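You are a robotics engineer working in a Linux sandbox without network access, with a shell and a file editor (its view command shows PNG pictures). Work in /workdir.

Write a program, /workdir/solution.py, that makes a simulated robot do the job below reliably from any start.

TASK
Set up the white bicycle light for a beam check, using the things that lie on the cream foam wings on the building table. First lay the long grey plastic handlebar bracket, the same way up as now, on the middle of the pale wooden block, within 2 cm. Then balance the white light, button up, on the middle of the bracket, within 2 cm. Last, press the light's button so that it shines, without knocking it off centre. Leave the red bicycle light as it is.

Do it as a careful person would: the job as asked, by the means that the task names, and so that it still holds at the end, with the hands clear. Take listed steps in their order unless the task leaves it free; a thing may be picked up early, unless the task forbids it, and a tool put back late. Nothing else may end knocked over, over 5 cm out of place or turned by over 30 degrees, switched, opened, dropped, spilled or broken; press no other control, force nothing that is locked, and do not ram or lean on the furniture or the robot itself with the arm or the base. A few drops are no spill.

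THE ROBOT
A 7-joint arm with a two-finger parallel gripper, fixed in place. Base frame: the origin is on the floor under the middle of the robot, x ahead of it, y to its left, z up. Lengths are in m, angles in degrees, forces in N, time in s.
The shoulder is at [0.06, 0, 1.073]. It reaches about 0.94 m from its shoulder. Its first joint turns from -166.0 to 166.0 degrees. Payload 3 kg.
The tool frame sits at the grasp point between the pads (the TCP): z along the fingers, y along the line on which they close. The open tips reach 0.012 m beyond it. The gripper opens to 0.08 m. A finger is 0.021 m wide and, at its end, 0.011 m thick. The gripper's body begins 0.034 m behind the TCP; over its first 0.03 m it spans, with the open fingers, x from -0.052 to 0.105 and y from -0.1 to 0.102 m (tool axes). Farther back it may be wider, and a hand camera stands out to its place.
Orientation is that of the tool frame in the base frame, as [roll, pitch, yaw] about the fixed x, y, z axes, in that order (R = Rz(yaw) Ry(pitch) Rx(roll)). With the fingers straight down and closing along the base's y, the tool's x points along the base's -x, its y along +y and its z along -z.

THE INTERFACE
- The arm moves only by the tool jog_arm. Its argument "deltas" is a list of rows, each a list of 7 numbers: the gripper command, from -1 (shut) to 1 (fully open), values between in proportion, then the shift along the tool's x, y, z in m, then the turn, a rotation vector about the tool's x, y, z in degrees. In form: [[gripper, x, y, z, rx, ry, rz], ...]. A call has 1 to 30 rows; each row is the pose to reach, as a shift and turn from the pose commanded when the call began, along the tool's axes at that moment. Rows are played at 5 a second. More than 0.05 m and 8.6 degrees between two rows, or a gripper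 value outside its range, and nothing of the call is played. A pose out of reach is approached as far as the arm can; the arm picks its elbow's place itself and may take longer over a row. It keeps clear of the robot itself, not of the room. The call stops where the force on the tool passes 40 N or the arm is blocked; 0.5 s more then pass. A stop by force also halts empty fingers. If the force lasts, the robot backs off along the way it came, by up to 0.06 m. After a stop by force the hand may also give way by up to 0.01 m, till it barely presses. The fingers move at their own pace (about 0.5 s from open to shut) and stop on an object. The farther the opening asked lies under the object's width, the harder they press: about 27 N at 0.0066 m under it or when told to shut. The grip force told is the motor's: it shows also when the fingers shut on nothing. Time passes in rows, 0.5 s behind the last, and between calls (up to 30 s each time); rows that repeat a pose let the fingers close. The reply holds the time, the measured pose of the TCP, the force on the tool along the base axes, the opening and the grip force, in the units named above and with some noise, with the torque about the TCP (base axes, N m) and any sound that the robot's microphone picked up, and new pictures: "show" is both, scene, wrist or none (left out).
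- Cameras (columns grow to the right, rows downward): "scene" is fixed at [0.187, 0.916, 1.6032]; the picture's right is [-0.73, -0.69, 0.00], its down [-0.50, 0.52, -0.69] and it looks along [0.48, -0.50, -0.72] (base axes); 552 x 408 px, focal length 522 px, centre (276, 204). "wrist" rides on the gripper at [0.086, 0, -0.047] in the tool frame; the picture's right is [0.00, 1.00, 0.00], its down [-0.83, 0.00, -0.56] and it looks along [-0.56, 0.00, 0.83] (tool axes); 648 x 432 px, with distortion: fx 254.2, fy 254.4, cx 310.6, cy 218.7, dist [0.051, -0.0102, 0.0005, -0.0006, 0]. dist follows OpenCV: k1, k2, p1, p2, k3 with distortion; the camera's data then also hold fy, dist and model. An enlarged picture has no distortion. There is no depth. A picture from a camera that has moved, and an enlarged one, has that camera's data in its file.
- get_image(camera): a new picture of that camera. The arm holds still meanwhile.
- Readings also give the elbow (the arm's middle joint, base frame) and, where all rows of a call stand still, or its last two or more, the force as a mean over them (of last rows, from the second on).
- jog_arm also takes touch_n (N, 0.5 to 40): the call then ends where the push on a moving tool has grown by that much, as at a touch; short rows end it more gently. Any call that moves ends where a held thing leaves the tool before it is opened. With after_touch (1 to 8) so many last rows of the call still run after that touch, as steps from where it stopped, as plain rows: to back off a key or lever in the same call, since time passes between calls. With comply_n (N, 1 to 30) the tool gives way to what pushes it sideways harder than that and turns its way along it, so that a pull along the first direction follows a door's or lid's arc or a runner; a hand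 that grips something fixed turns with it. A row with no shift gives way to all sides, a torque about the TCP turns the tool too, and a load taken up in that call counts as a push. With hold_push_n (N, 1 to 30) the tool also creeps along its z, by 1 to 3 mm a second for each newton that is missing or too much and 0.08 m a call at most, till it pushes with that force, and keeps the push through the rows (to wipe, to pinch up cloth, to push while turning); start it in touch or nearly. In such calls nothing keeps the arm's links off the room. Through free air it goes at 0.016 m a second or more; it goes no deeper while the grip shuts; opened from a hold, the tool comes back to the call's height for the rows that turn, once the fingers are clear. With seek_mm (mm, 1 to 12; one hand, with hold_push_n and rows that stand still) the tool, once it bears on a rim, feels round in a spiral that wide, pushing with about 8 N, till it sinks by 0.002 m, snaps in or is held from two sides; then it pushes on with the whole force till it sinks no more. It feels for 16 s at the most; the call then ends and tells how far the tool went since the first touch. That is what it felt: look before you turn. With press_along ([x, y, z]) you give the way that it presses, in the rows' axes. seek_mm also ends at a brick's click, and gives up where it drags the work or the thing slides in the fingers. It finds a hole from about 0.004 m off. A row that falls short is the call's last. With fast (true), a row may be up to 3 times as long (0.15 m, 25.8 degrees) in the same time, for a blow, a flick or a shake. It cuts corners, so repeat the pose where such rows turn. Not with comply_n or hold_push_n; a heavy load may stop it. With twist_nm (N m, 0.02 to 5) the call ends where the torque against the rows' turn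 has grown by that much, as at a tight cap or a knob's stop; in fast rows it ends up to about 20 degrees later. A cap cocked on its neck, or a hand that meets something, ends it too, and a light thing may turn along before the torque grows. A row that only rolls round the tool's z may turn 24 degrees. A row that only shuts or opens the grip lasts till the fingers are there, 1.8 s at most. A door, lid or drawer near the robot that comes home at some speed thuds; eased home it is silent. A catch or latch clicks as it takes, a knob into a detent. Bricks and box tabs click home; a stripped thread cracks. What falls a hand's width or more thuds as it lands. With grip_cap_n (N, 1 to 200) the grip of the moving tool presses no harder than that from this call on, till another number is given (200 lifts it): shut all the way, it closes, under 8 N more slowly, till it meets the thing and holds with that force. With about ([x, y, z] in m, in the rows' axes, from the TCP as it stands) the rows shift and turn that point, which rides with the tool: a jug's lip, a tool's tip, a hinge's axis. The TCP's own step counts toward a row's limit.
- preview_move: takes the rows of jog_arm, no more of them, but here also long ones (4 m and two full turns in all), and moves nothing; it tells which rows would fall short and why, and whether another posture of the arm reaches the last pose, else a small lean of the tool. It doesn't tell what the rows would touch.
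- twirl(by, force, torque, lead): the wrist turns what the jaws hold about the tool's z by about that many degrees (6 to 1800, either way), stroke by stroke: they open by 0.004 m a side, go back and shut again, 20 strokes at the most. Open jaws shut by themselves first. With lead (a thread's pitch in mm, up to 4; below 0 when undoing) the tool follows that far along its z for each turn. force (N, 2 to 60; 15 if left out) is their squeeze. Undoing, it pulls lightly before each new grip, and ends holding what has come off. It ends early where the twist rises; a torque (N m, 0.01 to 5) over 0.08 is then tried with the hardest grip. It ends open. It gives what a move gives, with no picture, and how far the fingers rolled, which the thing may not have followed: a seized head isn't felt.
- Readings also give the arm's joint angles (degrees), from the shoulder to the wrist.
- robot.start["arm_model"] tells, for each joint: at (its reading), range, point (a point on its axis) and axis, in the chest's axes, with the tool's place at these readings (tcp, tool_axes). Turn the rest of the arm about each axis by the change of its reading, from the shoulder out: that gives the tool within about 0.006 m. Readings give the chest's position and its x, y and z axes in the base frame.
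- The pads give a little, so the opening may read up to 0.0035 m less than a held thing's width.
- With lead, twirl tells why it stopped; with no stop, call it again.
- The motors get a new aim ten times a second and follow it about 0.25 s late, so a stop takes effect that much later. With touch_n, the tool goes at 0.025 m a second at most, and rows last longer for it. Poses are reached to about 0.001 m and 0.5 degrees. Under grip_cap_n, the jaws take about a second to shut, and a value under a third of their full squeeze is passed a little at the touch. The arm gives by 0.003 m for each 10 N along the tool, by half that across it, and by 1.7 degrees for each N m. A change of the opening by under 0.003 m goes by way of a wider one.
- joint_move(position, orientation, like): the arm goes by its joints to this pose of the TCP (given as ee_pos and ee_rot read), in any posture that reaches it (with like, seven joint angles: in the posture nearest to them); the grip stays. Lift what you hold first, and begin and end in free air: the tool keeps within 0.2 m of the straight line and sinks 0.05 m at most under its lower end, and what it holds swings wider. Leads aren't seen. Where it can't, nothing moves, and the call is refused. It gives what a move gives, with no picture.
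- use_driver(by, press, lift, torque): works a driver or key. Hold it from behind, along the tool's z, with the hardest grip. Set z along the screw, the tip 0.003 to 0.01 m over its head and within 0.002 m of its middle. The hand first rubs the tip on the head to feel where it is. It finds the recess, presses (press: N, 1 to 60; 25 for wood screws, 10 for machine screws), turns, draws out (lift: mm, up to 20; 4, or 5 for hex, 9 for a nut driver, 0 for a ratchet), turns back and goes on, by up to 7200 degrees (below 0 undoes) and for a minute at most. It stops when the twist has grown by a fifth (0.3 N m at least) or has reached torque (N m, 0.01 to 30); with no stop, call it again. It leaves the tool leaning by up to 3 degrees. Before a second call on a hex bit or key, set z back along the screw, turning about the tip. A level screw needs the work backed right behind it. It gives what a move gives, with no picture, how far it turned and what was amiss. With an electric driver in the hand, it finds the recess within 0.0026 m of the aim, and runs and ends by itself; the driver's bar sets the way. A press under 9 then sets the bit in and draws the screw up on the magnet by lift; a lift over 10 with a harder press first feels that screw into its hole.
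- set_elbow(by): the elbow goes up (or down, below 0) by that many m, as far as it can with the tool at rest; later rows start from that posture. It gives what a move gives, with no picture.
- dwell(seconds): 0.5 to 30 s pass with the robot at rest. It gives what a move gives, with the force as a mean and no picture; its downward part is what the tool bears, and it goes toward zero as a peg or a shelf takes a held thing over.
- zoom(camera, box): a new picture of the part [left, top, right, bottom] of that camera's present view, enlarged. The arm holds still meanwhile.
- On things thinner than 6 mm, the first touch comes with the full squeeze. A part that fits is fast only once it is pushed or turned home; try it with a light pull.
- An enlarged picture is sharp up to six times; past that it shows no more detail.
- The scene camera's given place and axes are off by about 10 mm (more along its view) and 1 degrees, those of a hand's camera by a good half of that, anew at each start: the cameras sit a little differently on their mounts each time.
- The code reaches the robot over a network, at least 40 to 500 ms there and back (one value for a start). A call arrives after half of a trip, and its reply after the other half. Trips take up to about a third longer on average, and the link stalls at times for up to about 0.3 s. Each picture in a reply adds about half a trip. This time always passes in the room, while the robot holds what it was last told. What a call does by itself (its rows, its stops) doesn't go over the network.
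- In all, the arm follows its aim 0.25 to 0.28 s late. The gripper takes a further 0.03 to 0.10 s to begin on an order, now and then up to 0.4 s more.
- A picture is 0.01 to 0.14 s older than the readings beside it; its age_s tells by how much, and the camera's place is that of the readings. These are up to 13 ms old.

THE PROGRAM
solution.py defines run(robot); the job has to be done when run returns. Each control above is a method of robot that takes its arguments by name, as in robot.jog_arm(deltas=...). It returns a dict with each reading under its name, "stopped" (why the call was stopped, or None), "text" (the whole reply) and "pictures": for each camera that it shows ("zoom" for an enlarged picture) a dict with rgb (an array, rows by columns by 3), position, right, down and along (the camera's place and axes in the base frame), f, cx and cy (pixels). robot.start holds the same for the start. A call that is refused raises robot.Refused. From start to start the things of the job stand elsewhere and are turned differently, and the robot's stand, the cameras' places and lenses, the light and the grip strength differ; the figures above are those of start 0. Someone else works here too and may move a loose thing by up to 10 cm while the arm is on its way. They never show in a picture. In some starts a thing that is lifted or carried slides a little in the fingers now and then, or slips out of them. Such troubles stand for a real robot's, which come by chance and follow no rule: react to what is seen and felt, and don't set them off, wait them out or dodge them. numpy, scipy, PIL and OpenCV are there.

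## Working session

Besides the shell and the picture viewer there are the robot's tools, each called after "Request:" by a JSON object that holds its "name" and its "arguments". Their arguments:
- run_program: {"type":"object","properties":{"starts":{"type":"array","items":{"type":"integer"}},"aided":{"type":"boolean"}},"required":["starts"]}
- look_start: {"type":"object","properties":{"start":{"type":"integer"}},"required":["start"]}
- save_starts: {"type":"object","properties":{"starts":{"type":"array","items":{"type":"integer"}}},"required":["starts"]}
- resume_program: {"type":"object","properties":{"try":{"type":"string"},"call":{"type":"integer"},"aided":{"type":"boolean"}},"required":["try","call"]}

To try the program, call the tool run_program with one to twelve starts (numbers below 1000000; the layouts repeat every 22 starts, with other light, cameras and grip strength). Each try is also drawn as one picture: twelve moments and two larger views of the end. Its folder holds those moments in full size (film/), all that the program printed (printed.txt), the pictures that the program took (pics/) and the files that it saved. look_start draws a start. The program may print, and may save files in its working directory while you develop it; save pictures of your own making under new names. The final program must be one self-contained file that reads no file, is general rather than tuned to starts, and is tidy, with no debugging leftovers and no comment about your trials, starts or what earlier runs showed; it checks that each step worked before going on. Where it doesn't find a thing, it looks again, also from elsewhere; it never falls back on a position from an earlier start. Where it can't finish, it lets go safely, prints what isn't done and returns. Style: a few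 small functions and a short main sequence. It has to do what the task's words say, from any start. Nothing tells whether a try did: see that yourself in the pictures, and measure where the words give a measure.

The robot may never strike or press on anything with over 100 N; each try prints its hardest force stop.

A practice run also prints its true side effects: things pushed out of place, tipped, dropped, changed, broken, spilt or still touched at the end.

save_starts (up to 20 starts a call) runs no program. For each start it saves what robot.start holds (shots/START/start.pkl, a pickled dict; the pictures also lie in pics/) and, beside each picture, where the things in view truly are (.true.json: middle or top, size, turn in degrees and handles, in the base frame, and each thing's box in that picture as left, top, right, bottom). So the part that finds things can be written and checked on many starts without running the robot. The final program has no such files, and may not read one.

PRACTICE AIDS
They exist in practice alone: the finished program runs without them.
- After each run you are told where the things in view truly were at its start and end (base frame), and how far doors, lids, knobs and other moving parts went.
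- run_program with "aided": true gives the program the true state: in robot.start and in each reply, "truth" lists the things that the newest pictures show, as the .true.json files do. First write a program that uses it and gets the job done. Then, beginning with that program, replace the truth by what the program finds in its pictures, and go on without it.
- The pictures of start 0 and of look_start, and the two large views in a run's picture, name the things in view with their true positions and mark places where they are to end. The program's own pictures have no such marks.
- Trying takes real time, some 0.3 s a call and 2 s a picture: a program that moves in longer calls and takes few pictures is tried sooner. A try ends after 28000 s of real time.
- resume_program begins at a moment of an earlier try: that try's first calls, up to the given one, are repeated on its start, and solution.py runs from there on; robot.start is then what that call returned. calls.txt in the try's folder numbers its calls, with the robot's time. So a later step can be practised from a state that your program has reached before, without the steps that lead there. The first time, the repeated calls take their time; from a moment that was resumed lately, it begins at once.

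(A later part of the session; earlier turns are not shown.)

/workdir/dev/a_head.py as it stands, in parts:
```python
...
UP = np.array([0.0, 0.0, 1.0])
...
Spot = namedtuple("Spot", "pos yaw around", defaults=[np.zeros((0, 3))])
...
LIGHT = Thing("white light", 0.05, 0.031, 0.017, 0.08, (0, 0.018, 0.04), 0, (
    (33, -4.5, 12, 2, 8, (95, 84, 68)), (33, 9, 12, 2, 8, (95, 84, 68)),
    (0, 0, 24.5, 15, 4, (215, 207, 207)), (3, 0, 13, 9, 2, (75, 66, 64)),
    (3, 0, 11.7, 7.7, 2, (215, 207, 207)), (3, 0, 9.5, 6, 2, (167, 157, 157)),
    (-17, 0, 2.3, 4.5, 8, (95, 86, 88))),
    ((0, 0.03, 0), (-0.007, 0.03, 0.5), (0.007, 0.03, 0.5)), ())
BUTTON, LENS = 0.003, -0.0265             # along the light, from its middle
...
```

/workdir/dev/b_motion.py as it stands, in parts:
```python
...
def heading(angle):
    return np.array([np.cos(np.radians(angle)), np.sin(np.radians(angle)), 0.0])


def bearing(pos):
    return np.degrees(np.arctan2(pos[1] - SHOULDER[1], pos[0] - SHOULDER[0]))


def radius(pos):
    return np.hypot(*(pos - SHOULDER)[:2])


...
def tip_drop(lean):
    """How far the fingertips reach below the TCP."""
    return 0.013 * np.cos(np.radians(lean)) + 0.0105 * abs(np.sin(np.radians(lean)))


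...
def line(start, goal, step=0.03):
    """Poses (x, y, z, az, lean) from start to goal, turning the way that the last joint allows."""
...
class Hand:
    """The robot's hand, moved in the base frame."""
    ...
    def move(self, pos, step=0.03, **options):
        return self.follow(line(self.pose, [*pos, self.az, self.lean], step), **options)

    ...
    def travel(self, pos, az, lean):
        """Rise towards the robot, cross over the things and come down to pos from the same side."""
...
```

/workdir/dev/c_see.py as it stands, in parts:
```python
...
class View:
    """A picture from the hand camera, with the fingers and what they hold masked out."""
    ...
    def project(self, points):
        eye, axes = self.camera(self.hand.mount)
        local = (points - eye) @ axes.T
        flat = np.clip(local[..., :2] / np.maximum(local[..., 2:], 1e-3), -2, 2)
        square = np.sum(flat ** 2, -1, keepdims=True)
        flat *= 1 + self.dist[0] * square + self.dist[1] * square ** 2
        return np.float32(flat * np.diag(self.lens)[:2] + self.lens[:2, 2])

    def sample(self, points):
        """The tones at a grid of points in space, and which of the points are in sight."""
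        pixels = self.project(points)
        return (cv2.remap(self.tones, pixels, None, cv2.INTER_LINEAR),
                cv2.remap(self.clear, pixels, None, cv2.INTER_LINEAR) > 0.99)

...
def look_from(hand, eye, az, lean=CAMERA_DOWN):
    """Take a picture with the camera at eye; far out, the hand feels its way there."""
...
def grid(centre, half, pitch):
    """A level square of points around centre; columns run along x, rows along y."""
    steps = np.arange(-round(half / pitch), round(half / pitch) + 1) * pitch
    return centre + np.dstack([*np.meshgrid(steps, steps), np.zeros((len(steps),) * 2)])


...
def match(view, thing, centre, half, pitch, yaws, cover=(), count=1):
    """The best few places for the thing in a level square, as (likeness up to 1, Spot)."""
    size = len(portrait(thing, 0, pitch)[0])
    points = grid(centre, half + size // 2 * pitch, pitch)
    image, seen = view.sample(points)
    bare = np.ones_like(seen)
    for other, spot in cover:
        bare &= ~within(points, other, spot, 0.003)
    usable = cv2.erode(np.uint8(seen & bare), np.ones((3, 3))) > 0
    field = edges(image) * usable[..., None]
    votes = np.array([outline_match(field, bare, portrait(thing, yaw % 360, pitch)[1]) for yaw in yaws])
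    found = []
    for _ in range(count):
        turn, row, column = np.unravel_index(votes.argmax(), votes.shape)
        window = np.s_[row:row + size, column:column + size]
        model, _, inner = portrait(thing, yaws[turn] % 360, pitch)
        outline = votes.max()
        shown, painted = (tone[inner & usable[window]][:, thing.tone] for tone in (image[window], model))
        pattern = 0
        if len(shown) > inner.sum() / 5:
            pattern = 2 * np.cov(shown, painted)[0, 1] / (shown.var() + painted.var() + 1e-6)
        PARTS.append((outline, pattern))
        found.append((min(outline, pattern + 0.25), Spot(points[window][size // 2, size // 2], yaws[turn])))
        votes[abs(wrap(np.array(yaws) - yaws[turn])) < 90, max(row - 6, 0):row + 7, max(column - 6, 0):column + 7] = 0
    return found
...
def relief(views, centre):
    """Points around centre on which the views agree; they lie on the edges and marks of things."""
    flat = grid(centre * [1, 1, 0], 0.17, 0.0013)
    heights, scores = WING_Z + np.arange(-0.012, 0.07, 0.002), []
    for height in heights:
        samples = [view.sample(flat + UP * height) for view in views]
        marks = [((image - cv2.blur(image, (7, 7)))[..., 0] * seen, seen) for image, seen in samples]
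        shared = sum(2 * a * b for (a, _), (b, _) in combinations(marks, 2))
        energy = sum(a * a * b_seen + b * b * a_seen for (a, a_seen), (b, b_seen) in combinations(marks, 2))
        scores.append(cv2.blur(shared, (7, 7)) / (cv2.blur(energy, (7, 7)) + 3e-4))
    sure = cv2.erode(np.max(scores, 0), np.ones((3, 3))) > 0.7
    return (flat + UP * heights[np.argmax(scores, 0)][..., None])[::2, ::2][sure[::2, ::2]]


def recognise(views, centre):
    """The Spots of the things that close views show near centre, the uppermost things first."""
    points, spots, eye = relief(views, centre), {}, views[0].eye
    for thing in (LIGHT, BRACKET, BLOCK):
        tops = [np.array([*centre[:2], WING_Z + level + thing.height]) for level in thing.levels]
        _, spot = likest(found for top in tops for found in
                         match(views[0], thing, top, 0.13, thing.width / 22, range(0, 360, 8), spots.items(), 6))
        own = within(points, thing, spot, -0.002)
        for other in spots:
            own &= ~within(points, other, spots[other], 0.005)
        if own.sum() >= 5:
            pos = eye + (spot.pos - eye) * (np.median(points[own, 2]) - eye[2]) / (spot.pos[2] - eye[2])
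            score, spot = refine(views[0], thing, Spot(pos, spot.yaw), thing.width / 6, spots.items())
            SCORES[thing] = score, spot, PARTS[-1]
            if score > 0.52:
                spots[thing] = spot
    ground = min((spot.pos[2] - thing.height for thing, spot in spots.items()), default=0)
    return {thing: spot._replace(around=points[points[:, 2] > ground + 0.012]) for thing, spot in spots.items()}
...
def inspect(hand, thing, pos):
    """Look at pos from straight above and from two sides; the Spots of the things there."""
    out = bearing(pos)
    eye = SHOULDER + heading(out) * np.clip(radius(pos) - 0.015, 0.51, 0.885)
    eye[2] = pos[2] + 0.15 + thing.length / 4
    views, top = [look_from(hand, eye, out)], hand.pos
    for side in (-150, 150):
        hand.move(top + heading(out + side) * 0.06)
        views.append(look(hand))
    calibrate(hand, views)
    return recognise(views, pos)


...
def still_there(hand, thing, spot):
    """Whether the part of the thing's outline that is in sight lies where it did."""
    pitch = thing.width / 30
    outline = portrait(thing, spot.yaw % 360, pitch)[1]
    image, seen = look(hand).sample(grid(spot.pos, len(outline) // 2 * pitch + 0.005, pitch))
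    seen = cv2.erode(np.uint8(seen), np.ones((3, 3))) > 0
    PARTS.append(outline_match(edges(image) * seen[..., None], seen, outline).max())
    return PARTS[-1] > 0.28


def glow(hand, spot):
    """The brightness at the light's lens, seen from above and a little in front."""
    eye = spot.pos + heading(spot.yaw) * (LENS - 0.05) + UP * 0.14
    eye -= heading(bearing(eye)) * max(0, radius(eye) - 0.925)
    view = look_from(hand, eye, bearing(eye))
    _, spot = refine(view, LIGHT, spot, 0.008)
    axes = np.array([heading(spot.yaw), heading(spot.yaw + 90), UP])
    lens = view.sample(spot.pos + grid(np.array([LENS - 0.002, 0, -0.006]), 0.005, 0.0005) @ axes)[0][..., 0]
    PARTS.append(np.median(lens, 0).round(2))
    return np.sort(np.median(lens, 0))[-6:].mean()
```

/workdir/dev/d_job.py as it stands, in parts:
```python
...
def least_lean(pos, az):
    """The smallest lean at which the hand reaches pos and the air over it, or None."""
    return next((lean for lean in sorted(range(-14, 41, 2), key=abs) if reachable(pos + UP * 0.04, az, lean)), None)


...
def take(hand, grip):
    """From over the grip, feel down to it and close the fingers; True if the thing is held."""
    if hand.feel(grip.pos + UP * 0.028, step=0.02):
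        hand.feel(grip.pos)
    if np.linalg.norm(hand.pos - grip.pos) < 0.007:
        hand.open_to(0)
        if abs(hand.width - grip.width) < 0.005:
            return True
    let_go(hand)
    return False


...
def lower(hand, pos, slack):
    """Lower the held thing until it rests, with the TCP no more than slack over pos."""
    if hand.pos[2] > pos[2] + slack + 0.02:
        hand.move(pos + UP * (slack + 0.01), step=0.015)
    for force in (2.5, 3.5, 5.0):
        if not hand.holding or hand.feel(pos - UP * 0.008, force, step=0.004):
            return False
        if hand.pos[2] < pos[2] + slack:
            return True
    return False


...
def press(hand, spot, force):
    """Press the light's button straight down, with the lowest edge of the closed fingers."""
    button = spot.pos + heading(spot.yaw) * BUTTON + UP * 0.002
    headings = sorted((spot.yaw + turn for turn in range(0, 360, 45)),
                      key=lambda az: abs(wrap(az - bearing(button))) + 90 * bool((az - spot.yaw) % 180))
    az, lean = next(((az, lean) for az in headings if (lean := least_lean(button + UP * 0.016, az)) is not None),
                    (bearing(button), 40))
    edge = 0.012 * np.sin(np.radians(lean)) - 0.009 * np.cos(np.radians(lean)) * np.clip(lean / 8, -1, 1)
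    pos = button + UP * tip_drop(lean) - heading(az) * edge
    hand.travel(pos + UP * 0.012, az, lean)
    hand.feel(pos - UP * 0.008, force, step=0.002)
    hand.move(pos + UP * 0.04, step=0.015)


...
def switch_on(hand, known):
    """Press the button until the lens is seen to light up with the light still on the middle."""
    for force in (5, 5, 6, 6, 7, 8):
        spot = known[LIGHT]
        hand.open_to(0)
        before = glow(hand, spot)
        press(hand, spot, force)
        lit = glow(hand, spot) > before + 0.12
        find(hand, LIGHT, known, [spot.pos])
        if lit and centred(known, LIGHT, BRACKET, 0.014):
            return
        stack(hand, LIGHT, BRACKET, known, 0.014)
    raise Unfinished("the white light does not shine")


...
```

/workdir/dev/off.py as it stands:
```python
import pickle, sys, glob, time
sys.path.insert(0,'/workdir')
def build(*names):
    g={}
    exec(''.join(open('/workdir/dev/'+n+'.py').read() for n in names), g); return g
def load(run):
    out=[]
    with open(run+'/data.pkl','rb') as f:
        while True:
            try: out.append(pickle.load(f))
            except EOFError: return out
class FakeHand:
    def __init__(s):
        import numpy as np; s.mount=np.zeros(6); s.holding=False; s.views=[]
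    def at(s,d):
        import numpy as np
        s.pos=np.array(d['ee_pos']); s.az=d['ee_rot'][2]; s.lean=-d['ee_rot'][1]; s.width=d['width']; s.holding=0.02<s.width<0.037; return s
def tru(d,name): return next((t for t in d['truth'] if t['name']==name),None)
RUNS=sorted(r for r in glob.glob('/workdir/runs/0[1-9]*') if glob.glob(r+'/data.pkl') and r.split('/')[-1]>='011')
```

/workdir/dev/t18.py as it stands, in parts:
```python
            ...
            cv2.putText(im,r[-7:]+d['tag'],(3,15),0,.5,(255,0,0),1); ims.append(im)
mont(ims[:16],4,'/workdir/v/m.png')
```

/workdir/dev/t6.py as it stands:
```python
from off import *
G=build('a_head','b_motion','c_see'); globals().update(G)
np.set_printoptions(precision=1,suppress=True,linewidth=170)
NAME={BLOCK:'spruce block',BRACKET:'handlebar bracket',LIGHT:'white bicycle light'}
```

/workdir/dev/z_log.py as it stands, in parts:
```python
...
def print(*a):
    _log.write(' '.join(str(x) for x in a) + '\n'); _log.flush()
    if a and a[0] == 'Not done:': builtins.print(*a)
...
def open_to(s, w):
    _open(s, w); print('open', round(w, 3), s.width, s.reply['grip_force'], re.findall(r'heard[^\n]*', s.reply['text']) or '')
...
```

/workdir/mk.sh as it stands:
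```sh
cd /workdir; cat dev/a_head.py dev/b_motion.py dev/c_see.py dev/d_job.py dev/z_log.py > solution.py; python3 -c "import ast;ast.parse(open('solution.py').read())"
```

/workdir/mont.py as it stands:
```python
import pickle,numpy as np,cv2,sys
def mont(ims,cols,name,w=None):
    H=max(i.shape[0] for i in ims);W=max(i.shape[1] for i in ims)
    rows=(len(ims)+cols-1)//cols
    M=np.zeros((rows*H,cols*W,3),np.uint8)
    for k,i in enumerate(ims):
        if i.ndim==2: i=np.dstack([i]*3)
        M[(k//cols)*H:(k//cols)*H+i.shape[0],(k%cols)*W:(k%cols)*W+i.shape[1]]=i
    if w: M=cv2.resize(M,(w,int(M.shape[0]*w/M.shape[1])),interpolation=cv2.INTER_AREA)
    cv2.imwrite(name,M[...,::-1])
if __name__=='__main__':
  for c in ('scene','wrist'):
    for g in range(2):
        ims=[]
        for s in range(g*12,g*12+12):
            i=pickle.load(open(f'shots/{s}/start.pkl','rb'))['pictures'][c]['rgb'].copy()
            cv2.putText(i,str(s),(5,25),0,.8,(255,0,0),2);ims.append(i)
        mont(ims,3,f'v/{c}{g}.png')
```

```bash
cd /workdir; cat > g.sh <<'E'
for f in "$@"; do echo "== $f"; grep -E '^(SEE|SIGHT|STILL|SHINES|GRIP|END|Not|open 0 0.0[1-9])|STOP|heard' $f/log.txt | sed 's/  */ /g; s/STOP.*on the tool chan[a-z]*/TOUCH/; s/\[ /[/g; s/0\././g; s/ tilt [0-4]\b//g' | cut -c1-170; done
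E
sh g.sh runs/019*; cd dev; cat > lens.py <<'E'
from t6 import *
from mont import mont
ims=[]
for r in [x for x in RUNS if any(a in x for a in sys.argv[1:])]:
    h=FakeHand()
    for d in load(r):
        if d['tag']=='glow':
            t=tru(d,NAME[LIGHT]); h.mount=d['mount']
            v=View(h.at(d),d['pic']); p=v.project(np.array([t['centre']]))[0].astype(int)
            im=cv2.resize(cv2.getRectSubPix(d['pic']['rgb'],(110,130),(int(p[0]),int(p[1]))),None,fx=1.5,fy=1.5,interpolation=cv2.INTER_CUBIC)
            cv2.putText(im,r[-7:],(3,15),0,.5,(255,0,0),1); ims.append(im)
mont(ims,8,'/workdir/v/m.png')
E
python3 lens.py 019
```

```text
== runs/019_start10
SIGHT wooden block .82 [.56 .48] .59 [.537 .564] .54 [.308 .655]
SEE woode 77/76 [.558 .478 .906] 192 err [2 2 -2] -1
SIGHT white light .72 [.393 .384] .53 [-.001 .567] .49 [.604 .521]
SEE white 81/59 [.392 .384 .91 ] 146 err [0 1 0] 2
SIGHT bracket .79 [.611 .696] .55 [.278 .383] .54 [.238 .828]
SEE brack 79/78 [.611 .696 .91 ] 270 err [0 2 -1] 0 | (woode 43/26)
GRIP [.611 .689 .91 ] az 429 skew -21 turn 180 lean 35 ahead .007 crowd .00 liked 0
STILL bracket True .76 err [0 2 -1] 0
go 127.8 take [.611 .689 .91 ] az 69 ln 35 e [1 1 6] w .0502 TOUCH 
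open 0 .0275 19.9 
STILL wooden block True .87 err [2 2 -2] -1
go 137.9 lower [.552 .473 .917] az 39 ln 35 e [0 0 16] w .0275 TOUCH 
SEE brack 88/86 [.561 .482 .924] 218 err [0 2 -2] 0 | woode 78/69 [.558 .479 .906] 192 err [2 3 -2] -1
GRIP [.392 .384 .908] az 326 skew 0 turn 180 lean 0 ahead .000 crowd .00 liked 0
STILL white light True .55 err [0 1 0] 2
go 165.8 take [.392 .384 .908] az -34 ln 0 e [0 0 0] w .0486 TOUCH 
open 0 .0296 2.9 
STILL bracket True .87 err [0 2 -2] 0
go 179.2 lower [.561 .482 .931] az 38 ln 0 e [1 0 12] w .0287 TOUCH 
SEE white 89/79 [.566 .487 .944] 218 err [1 3 -1] 0 | woode 73/54 [.558 .48 .906] 192 err [2 4 -2] -1
SHINES 4.95
go 208.0 press [.564 .485 .951] az 38 ln 0 e [0 0 8] w .0 TOUCH ['heard: click, click']
SHINES 4.90
SEE white 90/79 [.567 .488 .944] 218 err [1 2 -1] 0 | woode 65/56 [.556 .479 .908] 192 err [0 3 0] -1
SHINES 4.89
go 236.3 press [.564 .486 .951] az 38 ln 0 e [1 0 7] w .0 TOUCH ['heard: click, click']
SHINES 4.93
SEE white 91/80 [.567 .489 .944] 218 err [0 2 -1] 0 | (brack 43/33) | woode 64/60 [.558 .478 .906] 194 err [2 2 -2] 1
SHINES 4.91
go 264.9 press [.565 .487 .951] az 38 ln 0 e [1 1 8] w .0 TOUCH ['heard: click, click']
SHINES 4.94
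SEE white 90/77 [.568 .49 .944] 218 err [0 2 0] 0 | (brack 46/37) | woode 64/58 [.557 .479 .908] 192 err [1 3 0] -1
SHINES 4.89
go 293.3 press [.566 .489 .951] az 38 ln 0 e [0 0 8] w .0 TOUCH ['heard: click']
SHINES 4.97
SEE white 91/76 [.569 .491 .944] 216 err [0 2 0] -2 | (woode 64/22)
SHINES 4.85
go 321.2 press [.567 .49 .951] az 36 ln 0 e [0 1 8] w .0 TOUCH ['heard: click']
SHINES 4.88
SEE white 91/82 [.57 .492 .944] 218 err [0 2 0] 0 | (brack 45/27) | woode 63/29 [.557 .481 .906] 16 err [1 5 -2] -177
GRIP [.57 .492 .942] az 398 skew 0 turn 180 lean 0 ahead .000 crowd .00 liked 0
STILL white light True .70 err [0 2 0] 0
open 0 .0294 2.2 
STILL bracket True .79 err [-1 -1 -2] 0
go 362.2 lower [.561 .482 .931] az 38 ln 0 e [1 1 11] w .0294 TOUCH 
SEE white 83/77 [.562 .482 .946] 220 err [2 1 1] 1 | woode 76/51 [.558 .478 .908] 192 err [2 2 0] -1
SHINES 4.99
go 391.6 press [.559 .481 .953] az 40 ln 0 e [2 1 5] w .0 TOUCH ['heard: click']
SHINES 4.95
SEE white 85/82 [.563 .484 .944] 220 err [2 2 -1] 1 | (brack 42/51) | woode 67/53 [.558 .478 .908] 192 err [2 2 0] -1
Not done: the white light does not shine
== runs/019_start12
SIGHT wooden block .90 [.791 .418] .59 [.554 .124] .52 [.554 .061]
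SEE woode 73/70 [.791 .418 .908] 178 err [2 1 0] -1
SIGHT white light .71 [.34 .429] .51 [.073 .516] .48 [.846 .449]
SEE white 85/87 [.338 .428 .906] 324 err [0 1 1] 1 | (woode 48/53)
SIGHT bracket .75 [.6 .748] .56 [.738 .258] .54 [.322 .334]
SEE brack 81/88 [.603 .752 .904] 270 err [1 1 -1] 0
GRIP None liked 14
GRIP [.603 .716 .904] az 429 skew -21 turn 180 lean 35 ahead .036 crowd .00 liked 0
STILL bracket True .80 err [1 1 -1] 0
open 0 .031 29.7 
go 134.3 draw_in [.564 .668 .898] az 54 ln 35 e [1 0 10] w .031 TOUCH 
SEE brack 82/80 [.585 .702 .908] 240 err [0 0 0] -1
GRIP [.581 .696 .908] az 420 skew 0 turn 180 lean 35 ahead .007 crowd .00 liked 14
STILL bracket True .80 err [0 0 0] -1
open 0 .0272 29.9 
STILL wooden block True .84 err [2 1 0] -1
go 175.0 lower [.784 .415 .919] az 24 ln 35 e [0 1 17] w .0271 TOUCH 
go 176.2 lower [.784 .415 .919] az 24 ln 35 e [0 1 17] w .0271 TOUCH 
SEE brack 87/89 [.789 .419 .928] 204 err [-1 1 1] -1 | woode 79/66 [.79 .418 .908] 178 err [1 1 0] -1
GRIP [.341 .431 .906] az 324 skew 0 turn 0 lean 15 ahead .000 crowd .00 liked 14
STILL white light True .75 err [0 1 1] 1
go 206.7 take [.341 .431 .906] az -36 ln 15 e [0 2 17] w .0478 TOUCH 
SEE white 83/84 [.338 .428 .906] 324 err [0 1 1] 1 | (woode 48/53)
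GRIP [.338 .428 .905] az 504 skew 0 turn 180 lean -5 ahead .000 crowd .00 liked 14
STILL white light True .69 err [0 1 1] 1
go 238.9 take [.338 .428 .905] az 144 ln -5 e [-1 -2 16] w .0482 TOUCH 
SEE white 84/78 [.338 .428 .904] 322 err [0 1 -1] -1 | (woode 48/54)
GRIP [.338 .428 .902] az 308 skew -14 turn 0 lean 0 ahead .000 crowd .00 liked 14
STILL white light True .68 err [0 1 -1] -1
open 0 .0289 3.5 
STILL bracket True .74 err [-1 0 1] -1
go 286.7 lower [.789 .419 .935] az 24 ln 14 e [0 1 12] w .0289 TOUCH 
SEE white 85/77 [.792 .421 .944] 28 err [0 0 -1] 0 | brack 64/71 [.79 .419 .928] 204 err [0 0 1] -1
SHINES 5.25
go 317.3 press [.799 .425 .953] az 28 ln 16 e [1 1 9] w .0 TOUCH ['heard: click, click']
SHINES 5.28
SEE white 86/78 [.793 .422 .944] 28 err [0 1 -1] 0 | brack 69/52 [.79 .418 .928] 204 err [0 -1 1] -1 | (woode 67/26)
SHINES 5.27
go 347.8 press [.8 .426 .954] az 28 ln 18 e [0 0 9] w .0 TOUCH ['heard: click, click']
SHINES 5.27
SEE white 86/82 [.793 .422 .944] 28 err [0 1 -1] 0 | brack 69/54 [.789 .419 .928] 204 err [-1 0 1] -1
SHINES 5.35
go 378.6 press [.8 .426 .954] az 28 ln 18 e [1 -1 9] w .0 TOUCH ['heard: click, click']
SHINES 5.60
SEE white 85/81 [.794 .422 .944] 28 err [1 1 -1] 0 | brack 69/54 [.79 .419 .928] 204 err [0 0 1] -1
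== runs/019_start6
SIGHT wooden block .87 [.691 .436] .57 [.505 .128] .55 [.664 .526]
SEE woode 72/75 [.691 .438 .906] 202 err [-2 1 -1] 0
SIGHT white light .74 [.476 .514] .51 [.728 .489] .44 [.755 .433]
SEE white 87/76 [.471 .516 .902] 348 err [-2 1 1] 2
SIGHT bracket .83 [.572 .676] .55 [.718 .63 ] .54 [.141 .807]
SEE brack 82/78 [.572 .676 .91 ] 270 err [-2 1 1] 0 | (woode 43/63)
GRIP [.572 .669 .909] az 429 skew -21 turn 180 lean 25 ahead .007 crowd .00 liked 0
STILL bracket True .77 err [-2 1 1] 0
open 0 .027 26.2 
STILL wooden block True .88 err [-2 1 -1] 0
go 125.9 lower [.685 .435 .916] az 30 ln 25 e [1 -1 11] w .027 TOUCH 
SEE brack 90/89 [.691 .439 .926] 210 err [-2 0 0] 0 | woode 76/66 [.691 .439 .906] 200 err [-2 2 -1] -2
GRIP [.471 .516 .9 ] az 528 skew 0 turn 180 lean 0 ahead .000 crowd .00 liked 0
STILL white light True .71 err [-2 1 1] 2
open 0 .0299 26.0 
go 161.2 carry [.596 .384 1.044] az -142 ln 0 e [-96 101 4] w .0 zmax 1.048 STOP : the held thing left the to 
SEE white 89/80 [.461 .503 .902] 12 err [-2 1 0] 1 | (brack 48/61) | (woode 49/25)
GRIP [.461 .503 .9 ] az 192 skew 0 turn 180 lean 0 ahead .000 crowd .00 liked 0
STILL white light True .70 err [-2 1 0] 1
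open 0 .0296 26.1 
STILL bracket True .82 err [-2 0 0] 0
go 207.2 lower [.691 .439 .933] az 30 ln 0 e [0 -1 11] w .0296 TOUCH 
SEE white 84/77 [.688 .441 .944] 208 err [-2 1 -1] -2 | woode 75/62 [.689 .438 .906] 202 err [-2 1 -1] -1
SHINES 4.97
go 236.9 press [.686 .44 .951] az 28 ln 0 e [0 0 7] w .0 TOUCH ['heard: click']
SHINES 4.93
SEE white 85/77 [.689 .442 .944] 208 err [-2 1 -1] -2 | (woode 70/25)
SHINES 4.78
go 269.4 press [.687 .441 .951] az 28 ln 0 e [0 0 7] w .0 TOUCH ['heard: click, click']
SHINES 4.94
SEE white 88/79 [.689 .442 .944] 208 err [-2 1 -1] -2 | (woode 70/22)
```

View /workdir/v/m.png

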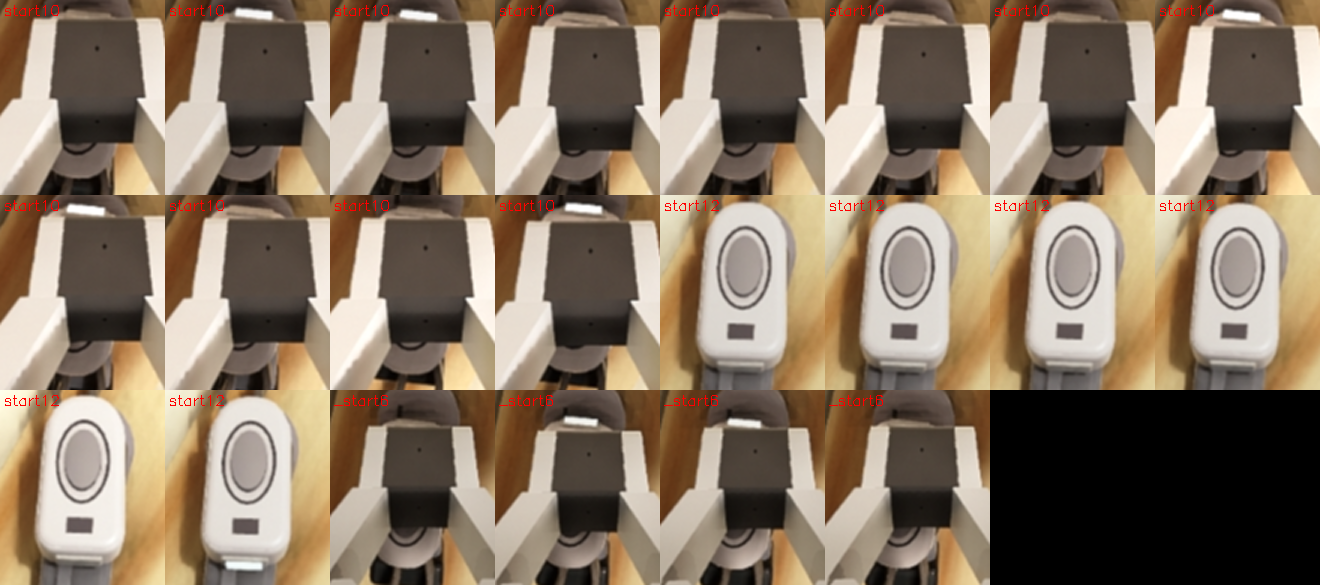

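```bash
cd /workdir/dev; cat > rel.py <<'E'
from t6 import *
from mont import mont
import matplotlib.cm as cm
ims=[]
for a in sys.argv[1:]:
    name,k=a.split(':'); r=next(x for x in RUNS if x.endswith(name)); D=load(r); I=[i for i,d in enumerate(D) if d['tag']=='inspect'][int(k)*3]
    h=FakeHand(); h.mount=D[min(I+3,len(D)-1)]['mount']; V=[View(h.at(d),d['pic']) for d in D[I:I+3]]
    c=V[0].eye*[1,1,0]+UP*.9; t0=time.time(); P=relief(V,c); print(time.time()-t0,len(P))
    im=cv2.remap(D[I]['pic']['rgb'],V[0].project(grid(c+UP*.01,0.17,0.0008)),None,1)//2+40
    for p in P:
        if p[2]>0.9: cv2.circle(im,(int((p[0]-c[0]+.17)/.0008),int((p[1]-c[1]+.17)/.0008)),1,[int(255*x) for x in cm.jet((p[2]-.9)/.06)[:3]],-1)
    ims.append(im[::-1])
mont(ims,3,'/workdir/v/m.png')
E
python3 rel.py 019_start6:0 019_start6:1 019_start6:3 019_start12:1 019_start10:1 019_start10:2
```

```text
Traceback (most recent call last):
  File "/workdir/dev/rel.py", line 3, in <module>
    import matplotlib.cm as cm
ModuleNotFoundError: No module named 'matplotlib'
```

View /workdir/v/m.png

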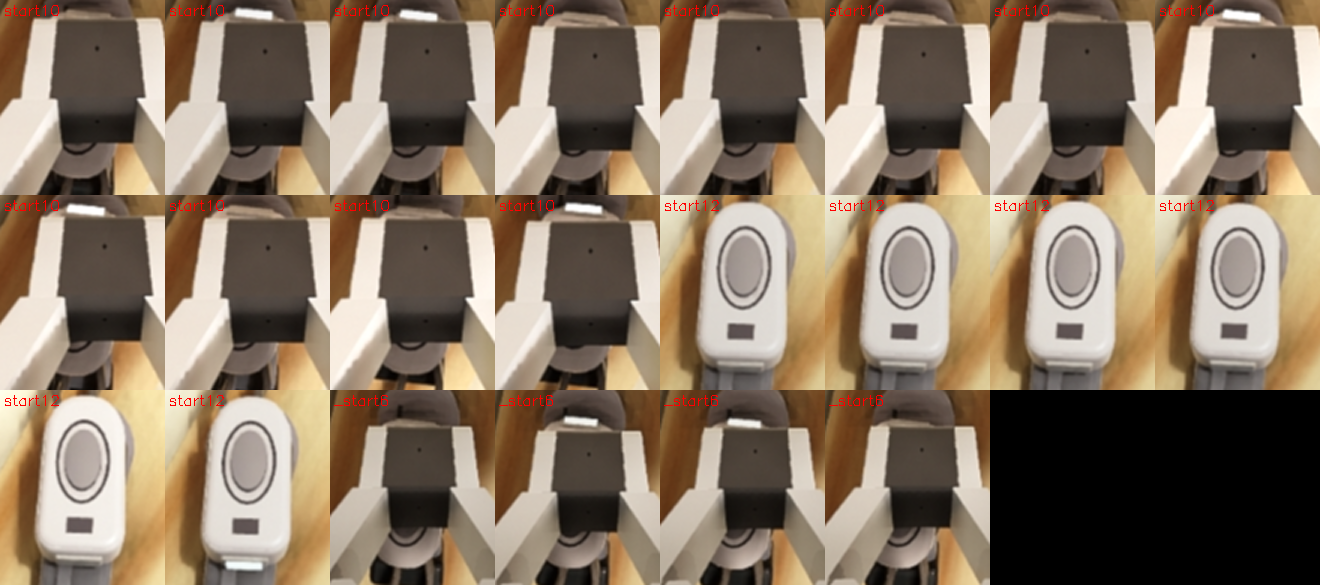

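```bash
cd /workdir/dev; sed -i 's/^import matplotlib.cm as cm/JET=cv2.applyColorMap(np.arange(256,dtype=np.uint8)[None],cv2.COLORMAP_JET)[0][:,::-1]/; s/\[int(255\*x) for x in cm.jet((p\[2\]-.9)\/.06)\[:3\]\]/JET[int(np.clip((p[2]-.9)\/.06,0,1)*255)].tolist()/' rel.py; python3 rel.py 019_start6:0 019_start6:1 019_start6:3 019_start12:1 019_start10:1 019_start10:2
```

```text
2.729724884033203 2999
2.6746675968170166 3287
2.7590787410736084 2870
2.767612934112549 2918
2.37082839012146 2053
2.7782626152038574 2491
```

View /workdir/v/m.png

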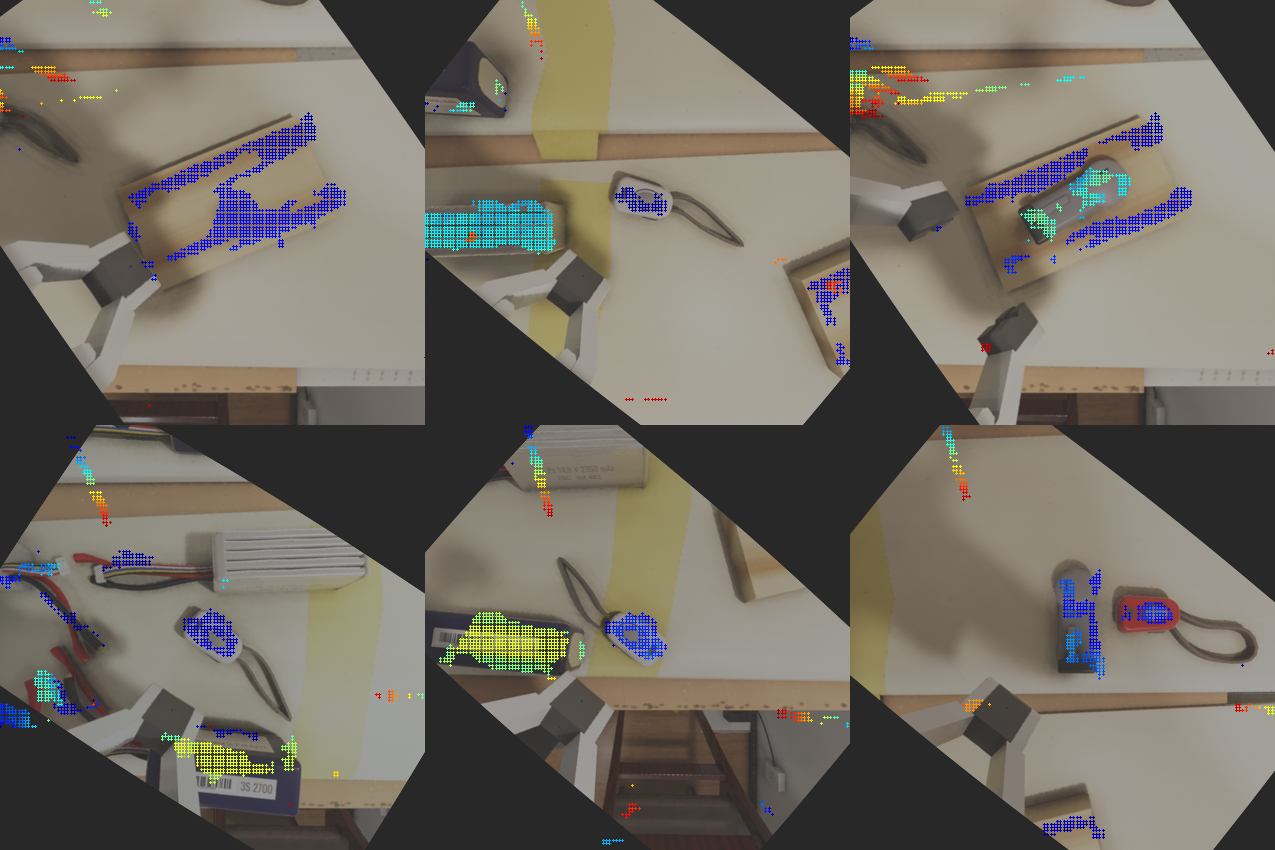

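```bash
cd /workdir/dev; python3 - <<'E'
s=open('c_see.py').read()
s=s.replace('''        return (cv2.remap(self.tones, pixels, None, cv2.INTER_LINEAR),
                cv2.remap(self.clear, pixels, None, cv2.INTER_LINEAR) > 0.99)''','''        seen = np.uint8(cv2.remap(self.clear, pixels, None, cv2.INTER_LINEAR) > 0.99)
        return (cv2.remap(self.tones, pixels, None, cv2.INTER_LINEAR, borderMode=cv2.BORDER_REPLICATE),
                cv2.erode(seen, np.ones((3, 3))) > 0)''')
s=s.replace("    seen = cv2.erode(np.uint8(seen), np.ones((3, 3))) > 0\n","")
s=s.replace("usable = cv2.erode(np.uint8(seen & bare), np.ones((3, 3))) > 0","usable = seen & (cv2.erode(np.uint8(bare), np.ones((3, 3))) > 0)")
s=s.replace("for side in (-150, 150):","for side in (-150, 150) if radius(eye) > 0.75 else (-130, 0, 130):")
s=s.replace("    view = look_from(hand, eye, bearing(eye))\n","    hand.open_to(0.08)\n    view = look_from(hand, eye, bearing(eye))\n")
open('c_see.py','w').write(s)
s=open('d_job.py').read()
s=s.replace("        hand.open_to(0)\n        before =","        before =")
s=s.replace("    hand.travel(pos + UP * 0.012, az, lean)","    hand.open_to(0)\n    hand.travel(pos + UP * 0.012, az, lean)")
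s=s.replace('''    for force in (2.5, 3.5, 5.0):''','''    for force, extra in ((2.5, 0), (3.5, 0), (5.0, 0.008)):''').replace("        if hand.pos[2] < pos[2] + slack:","        if hand.pos[2] < pos[2] + slack + extra:")
open('d_job.py','w').write(s)
E
python3 rel.py 019_start6:0 019_start6:1 019_start6:3 019_start12:1 019_start10:1 019_start10:2; grep -n get_image ../runs/019_start12/calls.txt | awk '$2>290 && $2<320'; grep -B3 -A6 'SHINES 5.25' ../runs/019_start12/log.txt | cut -c1-120
```

```text
2.604750633239746 3152
2.6776604652404785 3447
2.760507822036743 3065
2.5228111743927 3288
3.0961554050445557 2216
2.6351001262664795 2584
144:144 297.5 s get_image
146:146 299.3 s get_image
148:148 301.1 s get_image
152:152 310.5 s get_image
SEE white 85/77 [0.792 0.421 0.944] 28 err [ 0  0 -1] 0 tilt 4 | brack 64/71 [0.79  0.419 0.928] 204 err [0 0 1] -1 tilt
open 0 0.0 23.0 
go 310.4 travel [0.685 0.363 0.997] az 30 ln 34 e [ 1 -1  0] w 0.0   
SHINES 5.25
go 314.4 travel [0.799 0.425 0.973] az 28 ln 16 e [-1  1  0] w 0.0   
go 317.3 press [0.799 0.425 0.953] az 28 ln 16 e [1 1 9] w 0.0  STOP : the force on the tool chan ['heard: click, click'
go 318.8 press [0.799 0.425 1.001] az 28 ln 16 e [0 0 0] w 0.0   
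go 323.0 travel [0.685 0.363 0.997] az 30 ln 34 e [0 0 1] w 0.0   
SHINES 5.28
go 324.5 travel [0.683 0.361 1.019] az 30 ln 34 e [ 0  0 -1] w 0.0   
```

View /workdir/v/m.png

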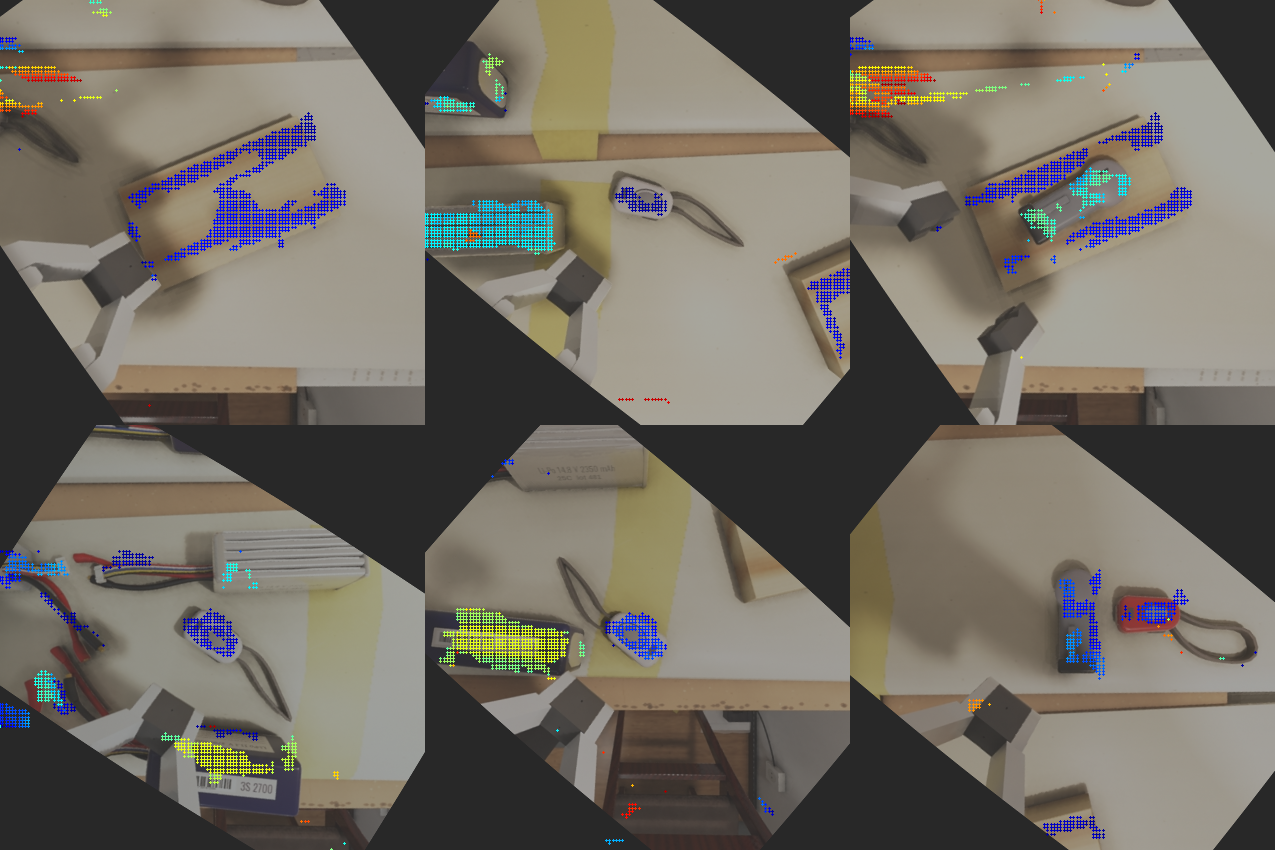

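```bash
cd /workdir/dev; python3 - <<'E'
s=open('c_see.py').read()
a=s.index("    sure = cv2.erode(np.max(scores, 0)"); b=s.index("def recognise")
s=s[:a]+'''    best, height = np.max(scores, 0), heights[np.argmax(scores, 0)]
    rival = np.max(scores, 0, where=abs(heights[:, None, None] - height) > 0.007, initial=0)
    sure = cv2.erode(np.uint8((best > 0.7) & (best > rival + 0.25) & (height < heights[-3])), np.ones((3, 3))) > 0
    return (flat + UP * height[..., None])[::2, ::2][sure[::2, ::2]]


'''+s[b:]
open('c_see.py','w').write(s)
E
python3 rel.py 019_start6:0 019_start6:1 019_start6:3 019_start12:1 019_start10:1 019_start10:2
cat > x1.py <<'E'
import re
def run(robot):
    hand=Hand(robot); hand.reply=robot.dwell(seconds=0.5); hand.opening=0
    spot=Spot(np.array([0.792,0.421,0.944]),28)
    pos=np.array([0.799,0.425,0.961])
    print(round(glow(hand,spot),2))
    for kind,force,step in [('a',5,.002)]*3+[('a',3,.002)]*2+[('a',2,.001)]*2+[('a',8,.002)]*2+[('b',3,.002)]*2:
        hand.open_to(0); hand.travel(pos+UP*.012,28,16)
        path=line(hand.pose,[*(pos-UP*.008),28,16],step)
        back=Rotation.from_euler('xyz',hand.reply['ee_rot'],degrees=True).inv()
        rows=[[-1,*back.apply(p[:3]-hand.pos),0,0,0] for p in path]
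        if kind=='a':
            rows+=[[-1,*back.apply(path[-1][:3]+UP*dz-hand.pos),0,0,0] for dz in (.01,.02)]
            r=hand.reply=robot.jog_arm(deltas=np.array(rows).tolist(),touch_n=force,after_touch=2)
        else: r=hand.reply=robot.jog_arm(deltas=np.array(rows).tolist(),touch_n=force)
        h=re.findall(r'heard[^\n]*',r['text']); z=hand.pos[2]; f=r['wrist_force']
        hand.move(pos+UP*.04,0.015); h2=re.findall(r'heard[^\n]*',hand.reply['text'])
        print(kind,force,h,h2,z,f,(r['stopped'] or '')[:150] if force==8 else '',round(glow(hand,spot),2))
E
cd ..; cat dev/a_head.py dev/b_motion.py dev/c_see.py dev/x1.py > solution.py
```

```text
2.2812466621398926 1799
3.0626096725463867 2212
3.3953137397766113 1505
2.8363420963287354 2036
3.029106378555298 1622
3.3114445209503174 1703
```

View /workdir/v/m.png

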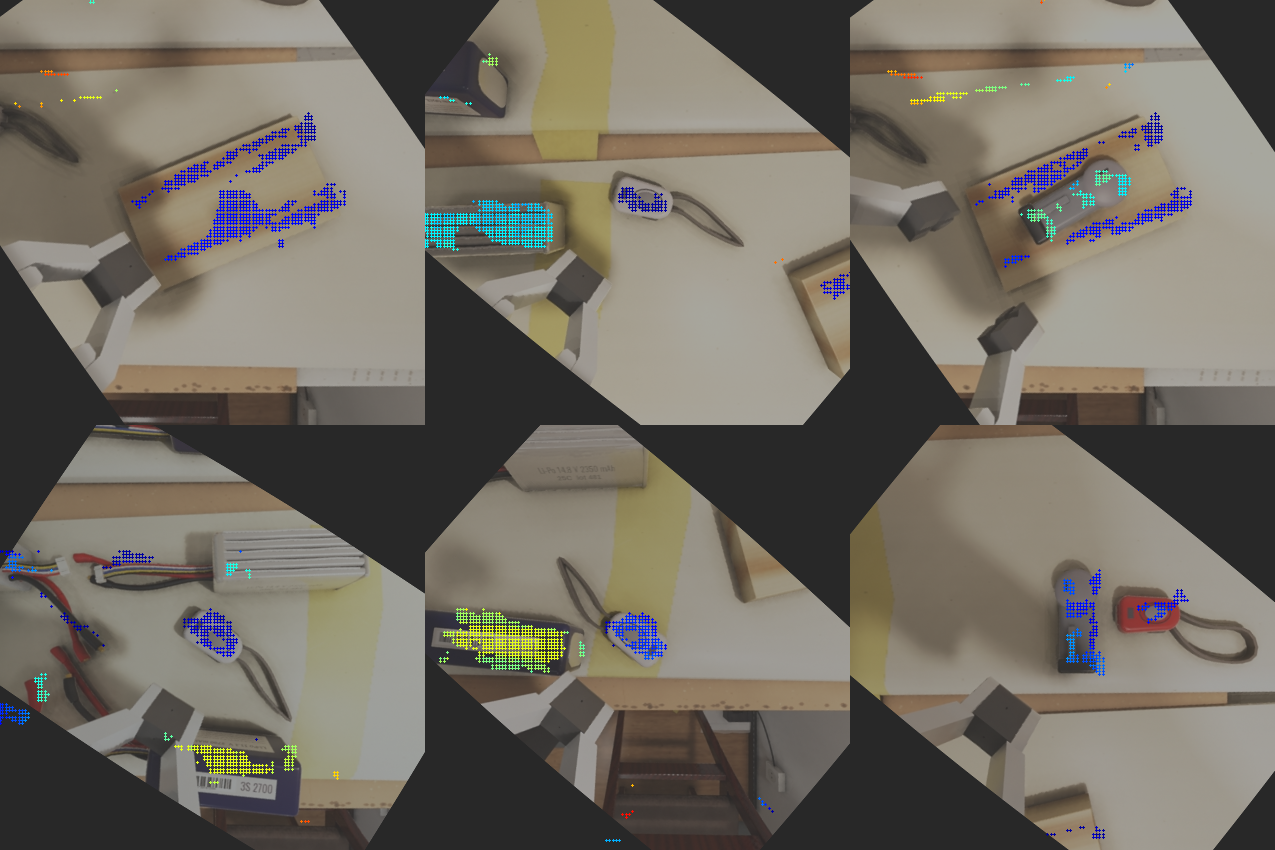

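Request:
{"name": "resume_program", "arguments": {"try": "019_start12", "call": 152}}

```text
start 12: the program ran to its end; ended at 504 s after 104 calls; force stops 0; side effects: front light was dropped, not set down; picture: runs/020_start12/film.png
truly, at the start (base frame, m): handlebar bracket middle [0.602, 0.751, 0.897], turned -90.0 degrees; spruce block middle [0.789, 0.417, 0.899], turned 179.0 degrees; white bicycle light middle [0.338, 0.427, 0.897], turned -37.0 degrees; white light button middle [0.34, 0.426, 0.907], slid to -0.0 (shut 0.0, open 0.001); blue battery pack middle [0.343, 0.329, 0.915], turned -96.0 degrees; rubber strap middle [0.379, 0.391, 0.894], turned to 0.2 degrees (shut -85.0, open 85.0); balance lead middle [0.252, 0.324, 0.911], turned to -0.1 degrees (shut -80.0, open 80.0); foam wing middle [0.339, 0.432, 0.884], turned -90.0 degrees; red battery lead middle [0.264, 0.345, 0.9], turned to -0.5 degrees (shut -70.0, open 70.0); black battery lead middle [0.267, 0.331, 0.898], turned to -0.3 degrees (shut -70.0, open 70.0); white battery pack middle [0.394, 0.489, 0.904], turned -88.0 degrees; red battery lead middle [0.199, 0.364, 0.925], turned to -0.0 degrees (shut -80.0, open 80.0); black battery lead middle [0.229, 0.366, 0.902], turned to 0.0 degrees (shut -80.0, open 80.0); black battery lead middle [0.313, 0.479, 0.892], turned to -0.4 degrees (shut -70.0, open 70.0); red battery lead middle [0.309, 0.484, 0.893], turned to -0.6 degrees (shut -70.0, open 70.0); balance lead middle [0.277, 0.485, 0.9], turned to -0.9 degrees (shut -80.0, open 80.0)
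truly, at the end (base frame, m): handlebar bracket middle [0.589, 0.688, 0.901], turned -122.0 degrees; spruce block middle [0.789, 0.417, 0.899], turned 179.0 degrees; white bicycle light middle [0.32, 0.436, 0.897], turned -47.0 degrees; rubber strap middle [0.777, 0.631, 0.896], turned to 0.2 degrees (shut -85.0, open 85.0); red light button middle [0.725, 0.65, 0.91], slid to -0.0 (shut 0.0, open 0.001); red bicycle light middle [0.722, 0.65, 0.9], turned 0.0 degrees; foam wing middle [0.339, 0.432, 0.884], turned -90.0 degrees; rubber strap middle [0.355, 0.393, 0.894], turned to 0.2 degrees (shut -85.0, open 85.0); blue battery pack middle [0.343, 0.329, 0.915], turned -96.0 degrees; fibreboard building board middle [0.423, 0.555, 0.874], turned -90.0 degrees; balance lead middle [0.277, 0.486, 0.9], turned to -1.4 degrees (shut -80.0, open 80.0); balance lead middle [0.252, 0.324, 0.911], turned to -0.3 degrees (shut -80.0, open 80.0); foam wing middle [0.335, 0.688, 0.883], turned -90.0 degrees
truly, parts that move: white light button slides from 0 (shut) to 1 (open) mm: -0 at the start, -0 to -0 on the way, -0 at the end; rubber strap turns from -85 (shut) to 85 (open) degrees: 0.2 at the start, -18.6 to 11 on the way, 0.2 at the end; balance lead turns from -80 (shut) to 80 (open) degrees: -0.1 at the start, -0.3 to -0.1 on the way, -0.3 at the end; red battery lead turns from -70 (shut) to 70 (open) degrees: -0.5 at the start, -0.6 to -0.5 on the way, -0.6 at the end; black battery lead turns from -70 (shut) to 70 (open) degrees: -0.3 at the start, -0.6 to -0.3 on the way, -0.6 at the end; red battery lead turns from -80 (shut) to 80 (open) degrees: -0 at the start, -0 to -0 on the way, -0 at the end; black battery lead turns from -80 (shut) to 80 (open) degrees: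 0 at the start, 0 to 0 on the way, 0 at the end; black battery lead turns from -70 (shut) to 70 (open) degrees: -0.4 at the start, -0.4 to -0.4 on the way, -0.4 at the end
5.6
a 5 [] [] 0.9722 [-0.3, -0.4, 0.1]  5.52
a 5 [] [] 0.9745 [-0.2, 0.3, -1.5]  5.48
a 5 [] [] 0.9738 [-0.4, -0.3, 0.5]  5.53
a 3 [] [] 0.972 [-0.2, 0.1, 0.6]  5.52
a 3 [] [] 0.9733 [0.1, 0.3, 0.4]  5.61
a 2 [] [] 0.9737 [0.7, -0.9, 1.0]  5.59
a 2 [] [] 0.9747 [-0.6, -0.9, -0.2]  5.4
a 8 [] [] 0.9734 [-0.3, -0.4, 0.1]  5.52
a 8 [] [] 0.9721 [-0.5, 0.4, -0.2]  5.61
b 3 [] [] 0.9527 [0.2, 0.5, 0.3]  5.5
b 3 [] [] 0.9546 [0.2, 0.2, 0.4]  5.5
```

```bash
cd /workdir/dev; cat > x1.py <<'E'
import re
def run(robot):
    hand=Hand(robot); hand.reply=robot.dwell(seconds=0.5); hand.mount=np.array([0.01,3.15,7.21,-2.41,4.53,3.43])/1e3
    def where():
        t=next(t for t in robot.get_image(camera='wrist')['truth'] if t['name']=='white bicycle light')
        return Spot(np.array(t['centre'])+UP*.0085,int(t['yaw']))
    spot=where(); print(spot[:2],round(glow(hand,spot),2))
    for kind,force,step in [('a',5,.002)]*3+[('a',3,.002)]*2+[('a',2,.001)]*2+[('a',8,.002)]*2+[('b',3,.002)]*2+[('b',5,.002)]*2:
        spot=where(); button = spot.pos + heading(spot.yaw) * BUTTON + UP * 0.002; az=spot.yaw+180; lean=least_lean(button+UP*.016,az)
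        edge = 0.012 * np.sin(np.radians(lean)) - 0.009 * np.cos(np.radians(lean)) * np.clip(lean / 8, -1, 1)
        pos = button + UP * tip_drop(lean) - heading(az) * edge
        hand.open_to(0); hand.travel(pos+UP*.012,az,lean)
        path=line(hand.pose,[*(pos-UP*.008),az,lean],step)
        back=Rotation.from_euler('xyz',hand.reply['ee_rot'],degrees=True).inv()
        rows=[[-1,*back.apply(p[:3]-hand.pos),0,0,0] for p in path]
        if kind=='a':
            rows+=[[-1,*back.apply(path[-1][:3]+UP*dz-hand.pos),0,0,0] for dz in (.01,.02)]
            r=hand.reply=robot.jog_arm(deltas=np.array(rows).tolist(),touch_n=force,after_touch=2)
        else: r=hand.reply=robot.jog_arm(deltas=np.array(rows).tolist(),touch_n=force)
        h=re.findall(r'heard[^\n]*',r['text']); z=hand.pos[2]; f=r['wrist_force']
        hand.move(pos+UP*.04,0.015); h2=re.findall(r'heard[^\n]*',hand.reply['text'])
        print(kind,force,spot.pos.round(3),h,h2,z,f,(r['stopped'] or '')[:170] if force==8 else '',round(glow(hand,spot),2))
E
cd ..; cat dev/a_head.py dev/b_motion.py dev/c_see.py dev/d_job.py dev/x1.py > solution.py
```

```text
(no output)
```

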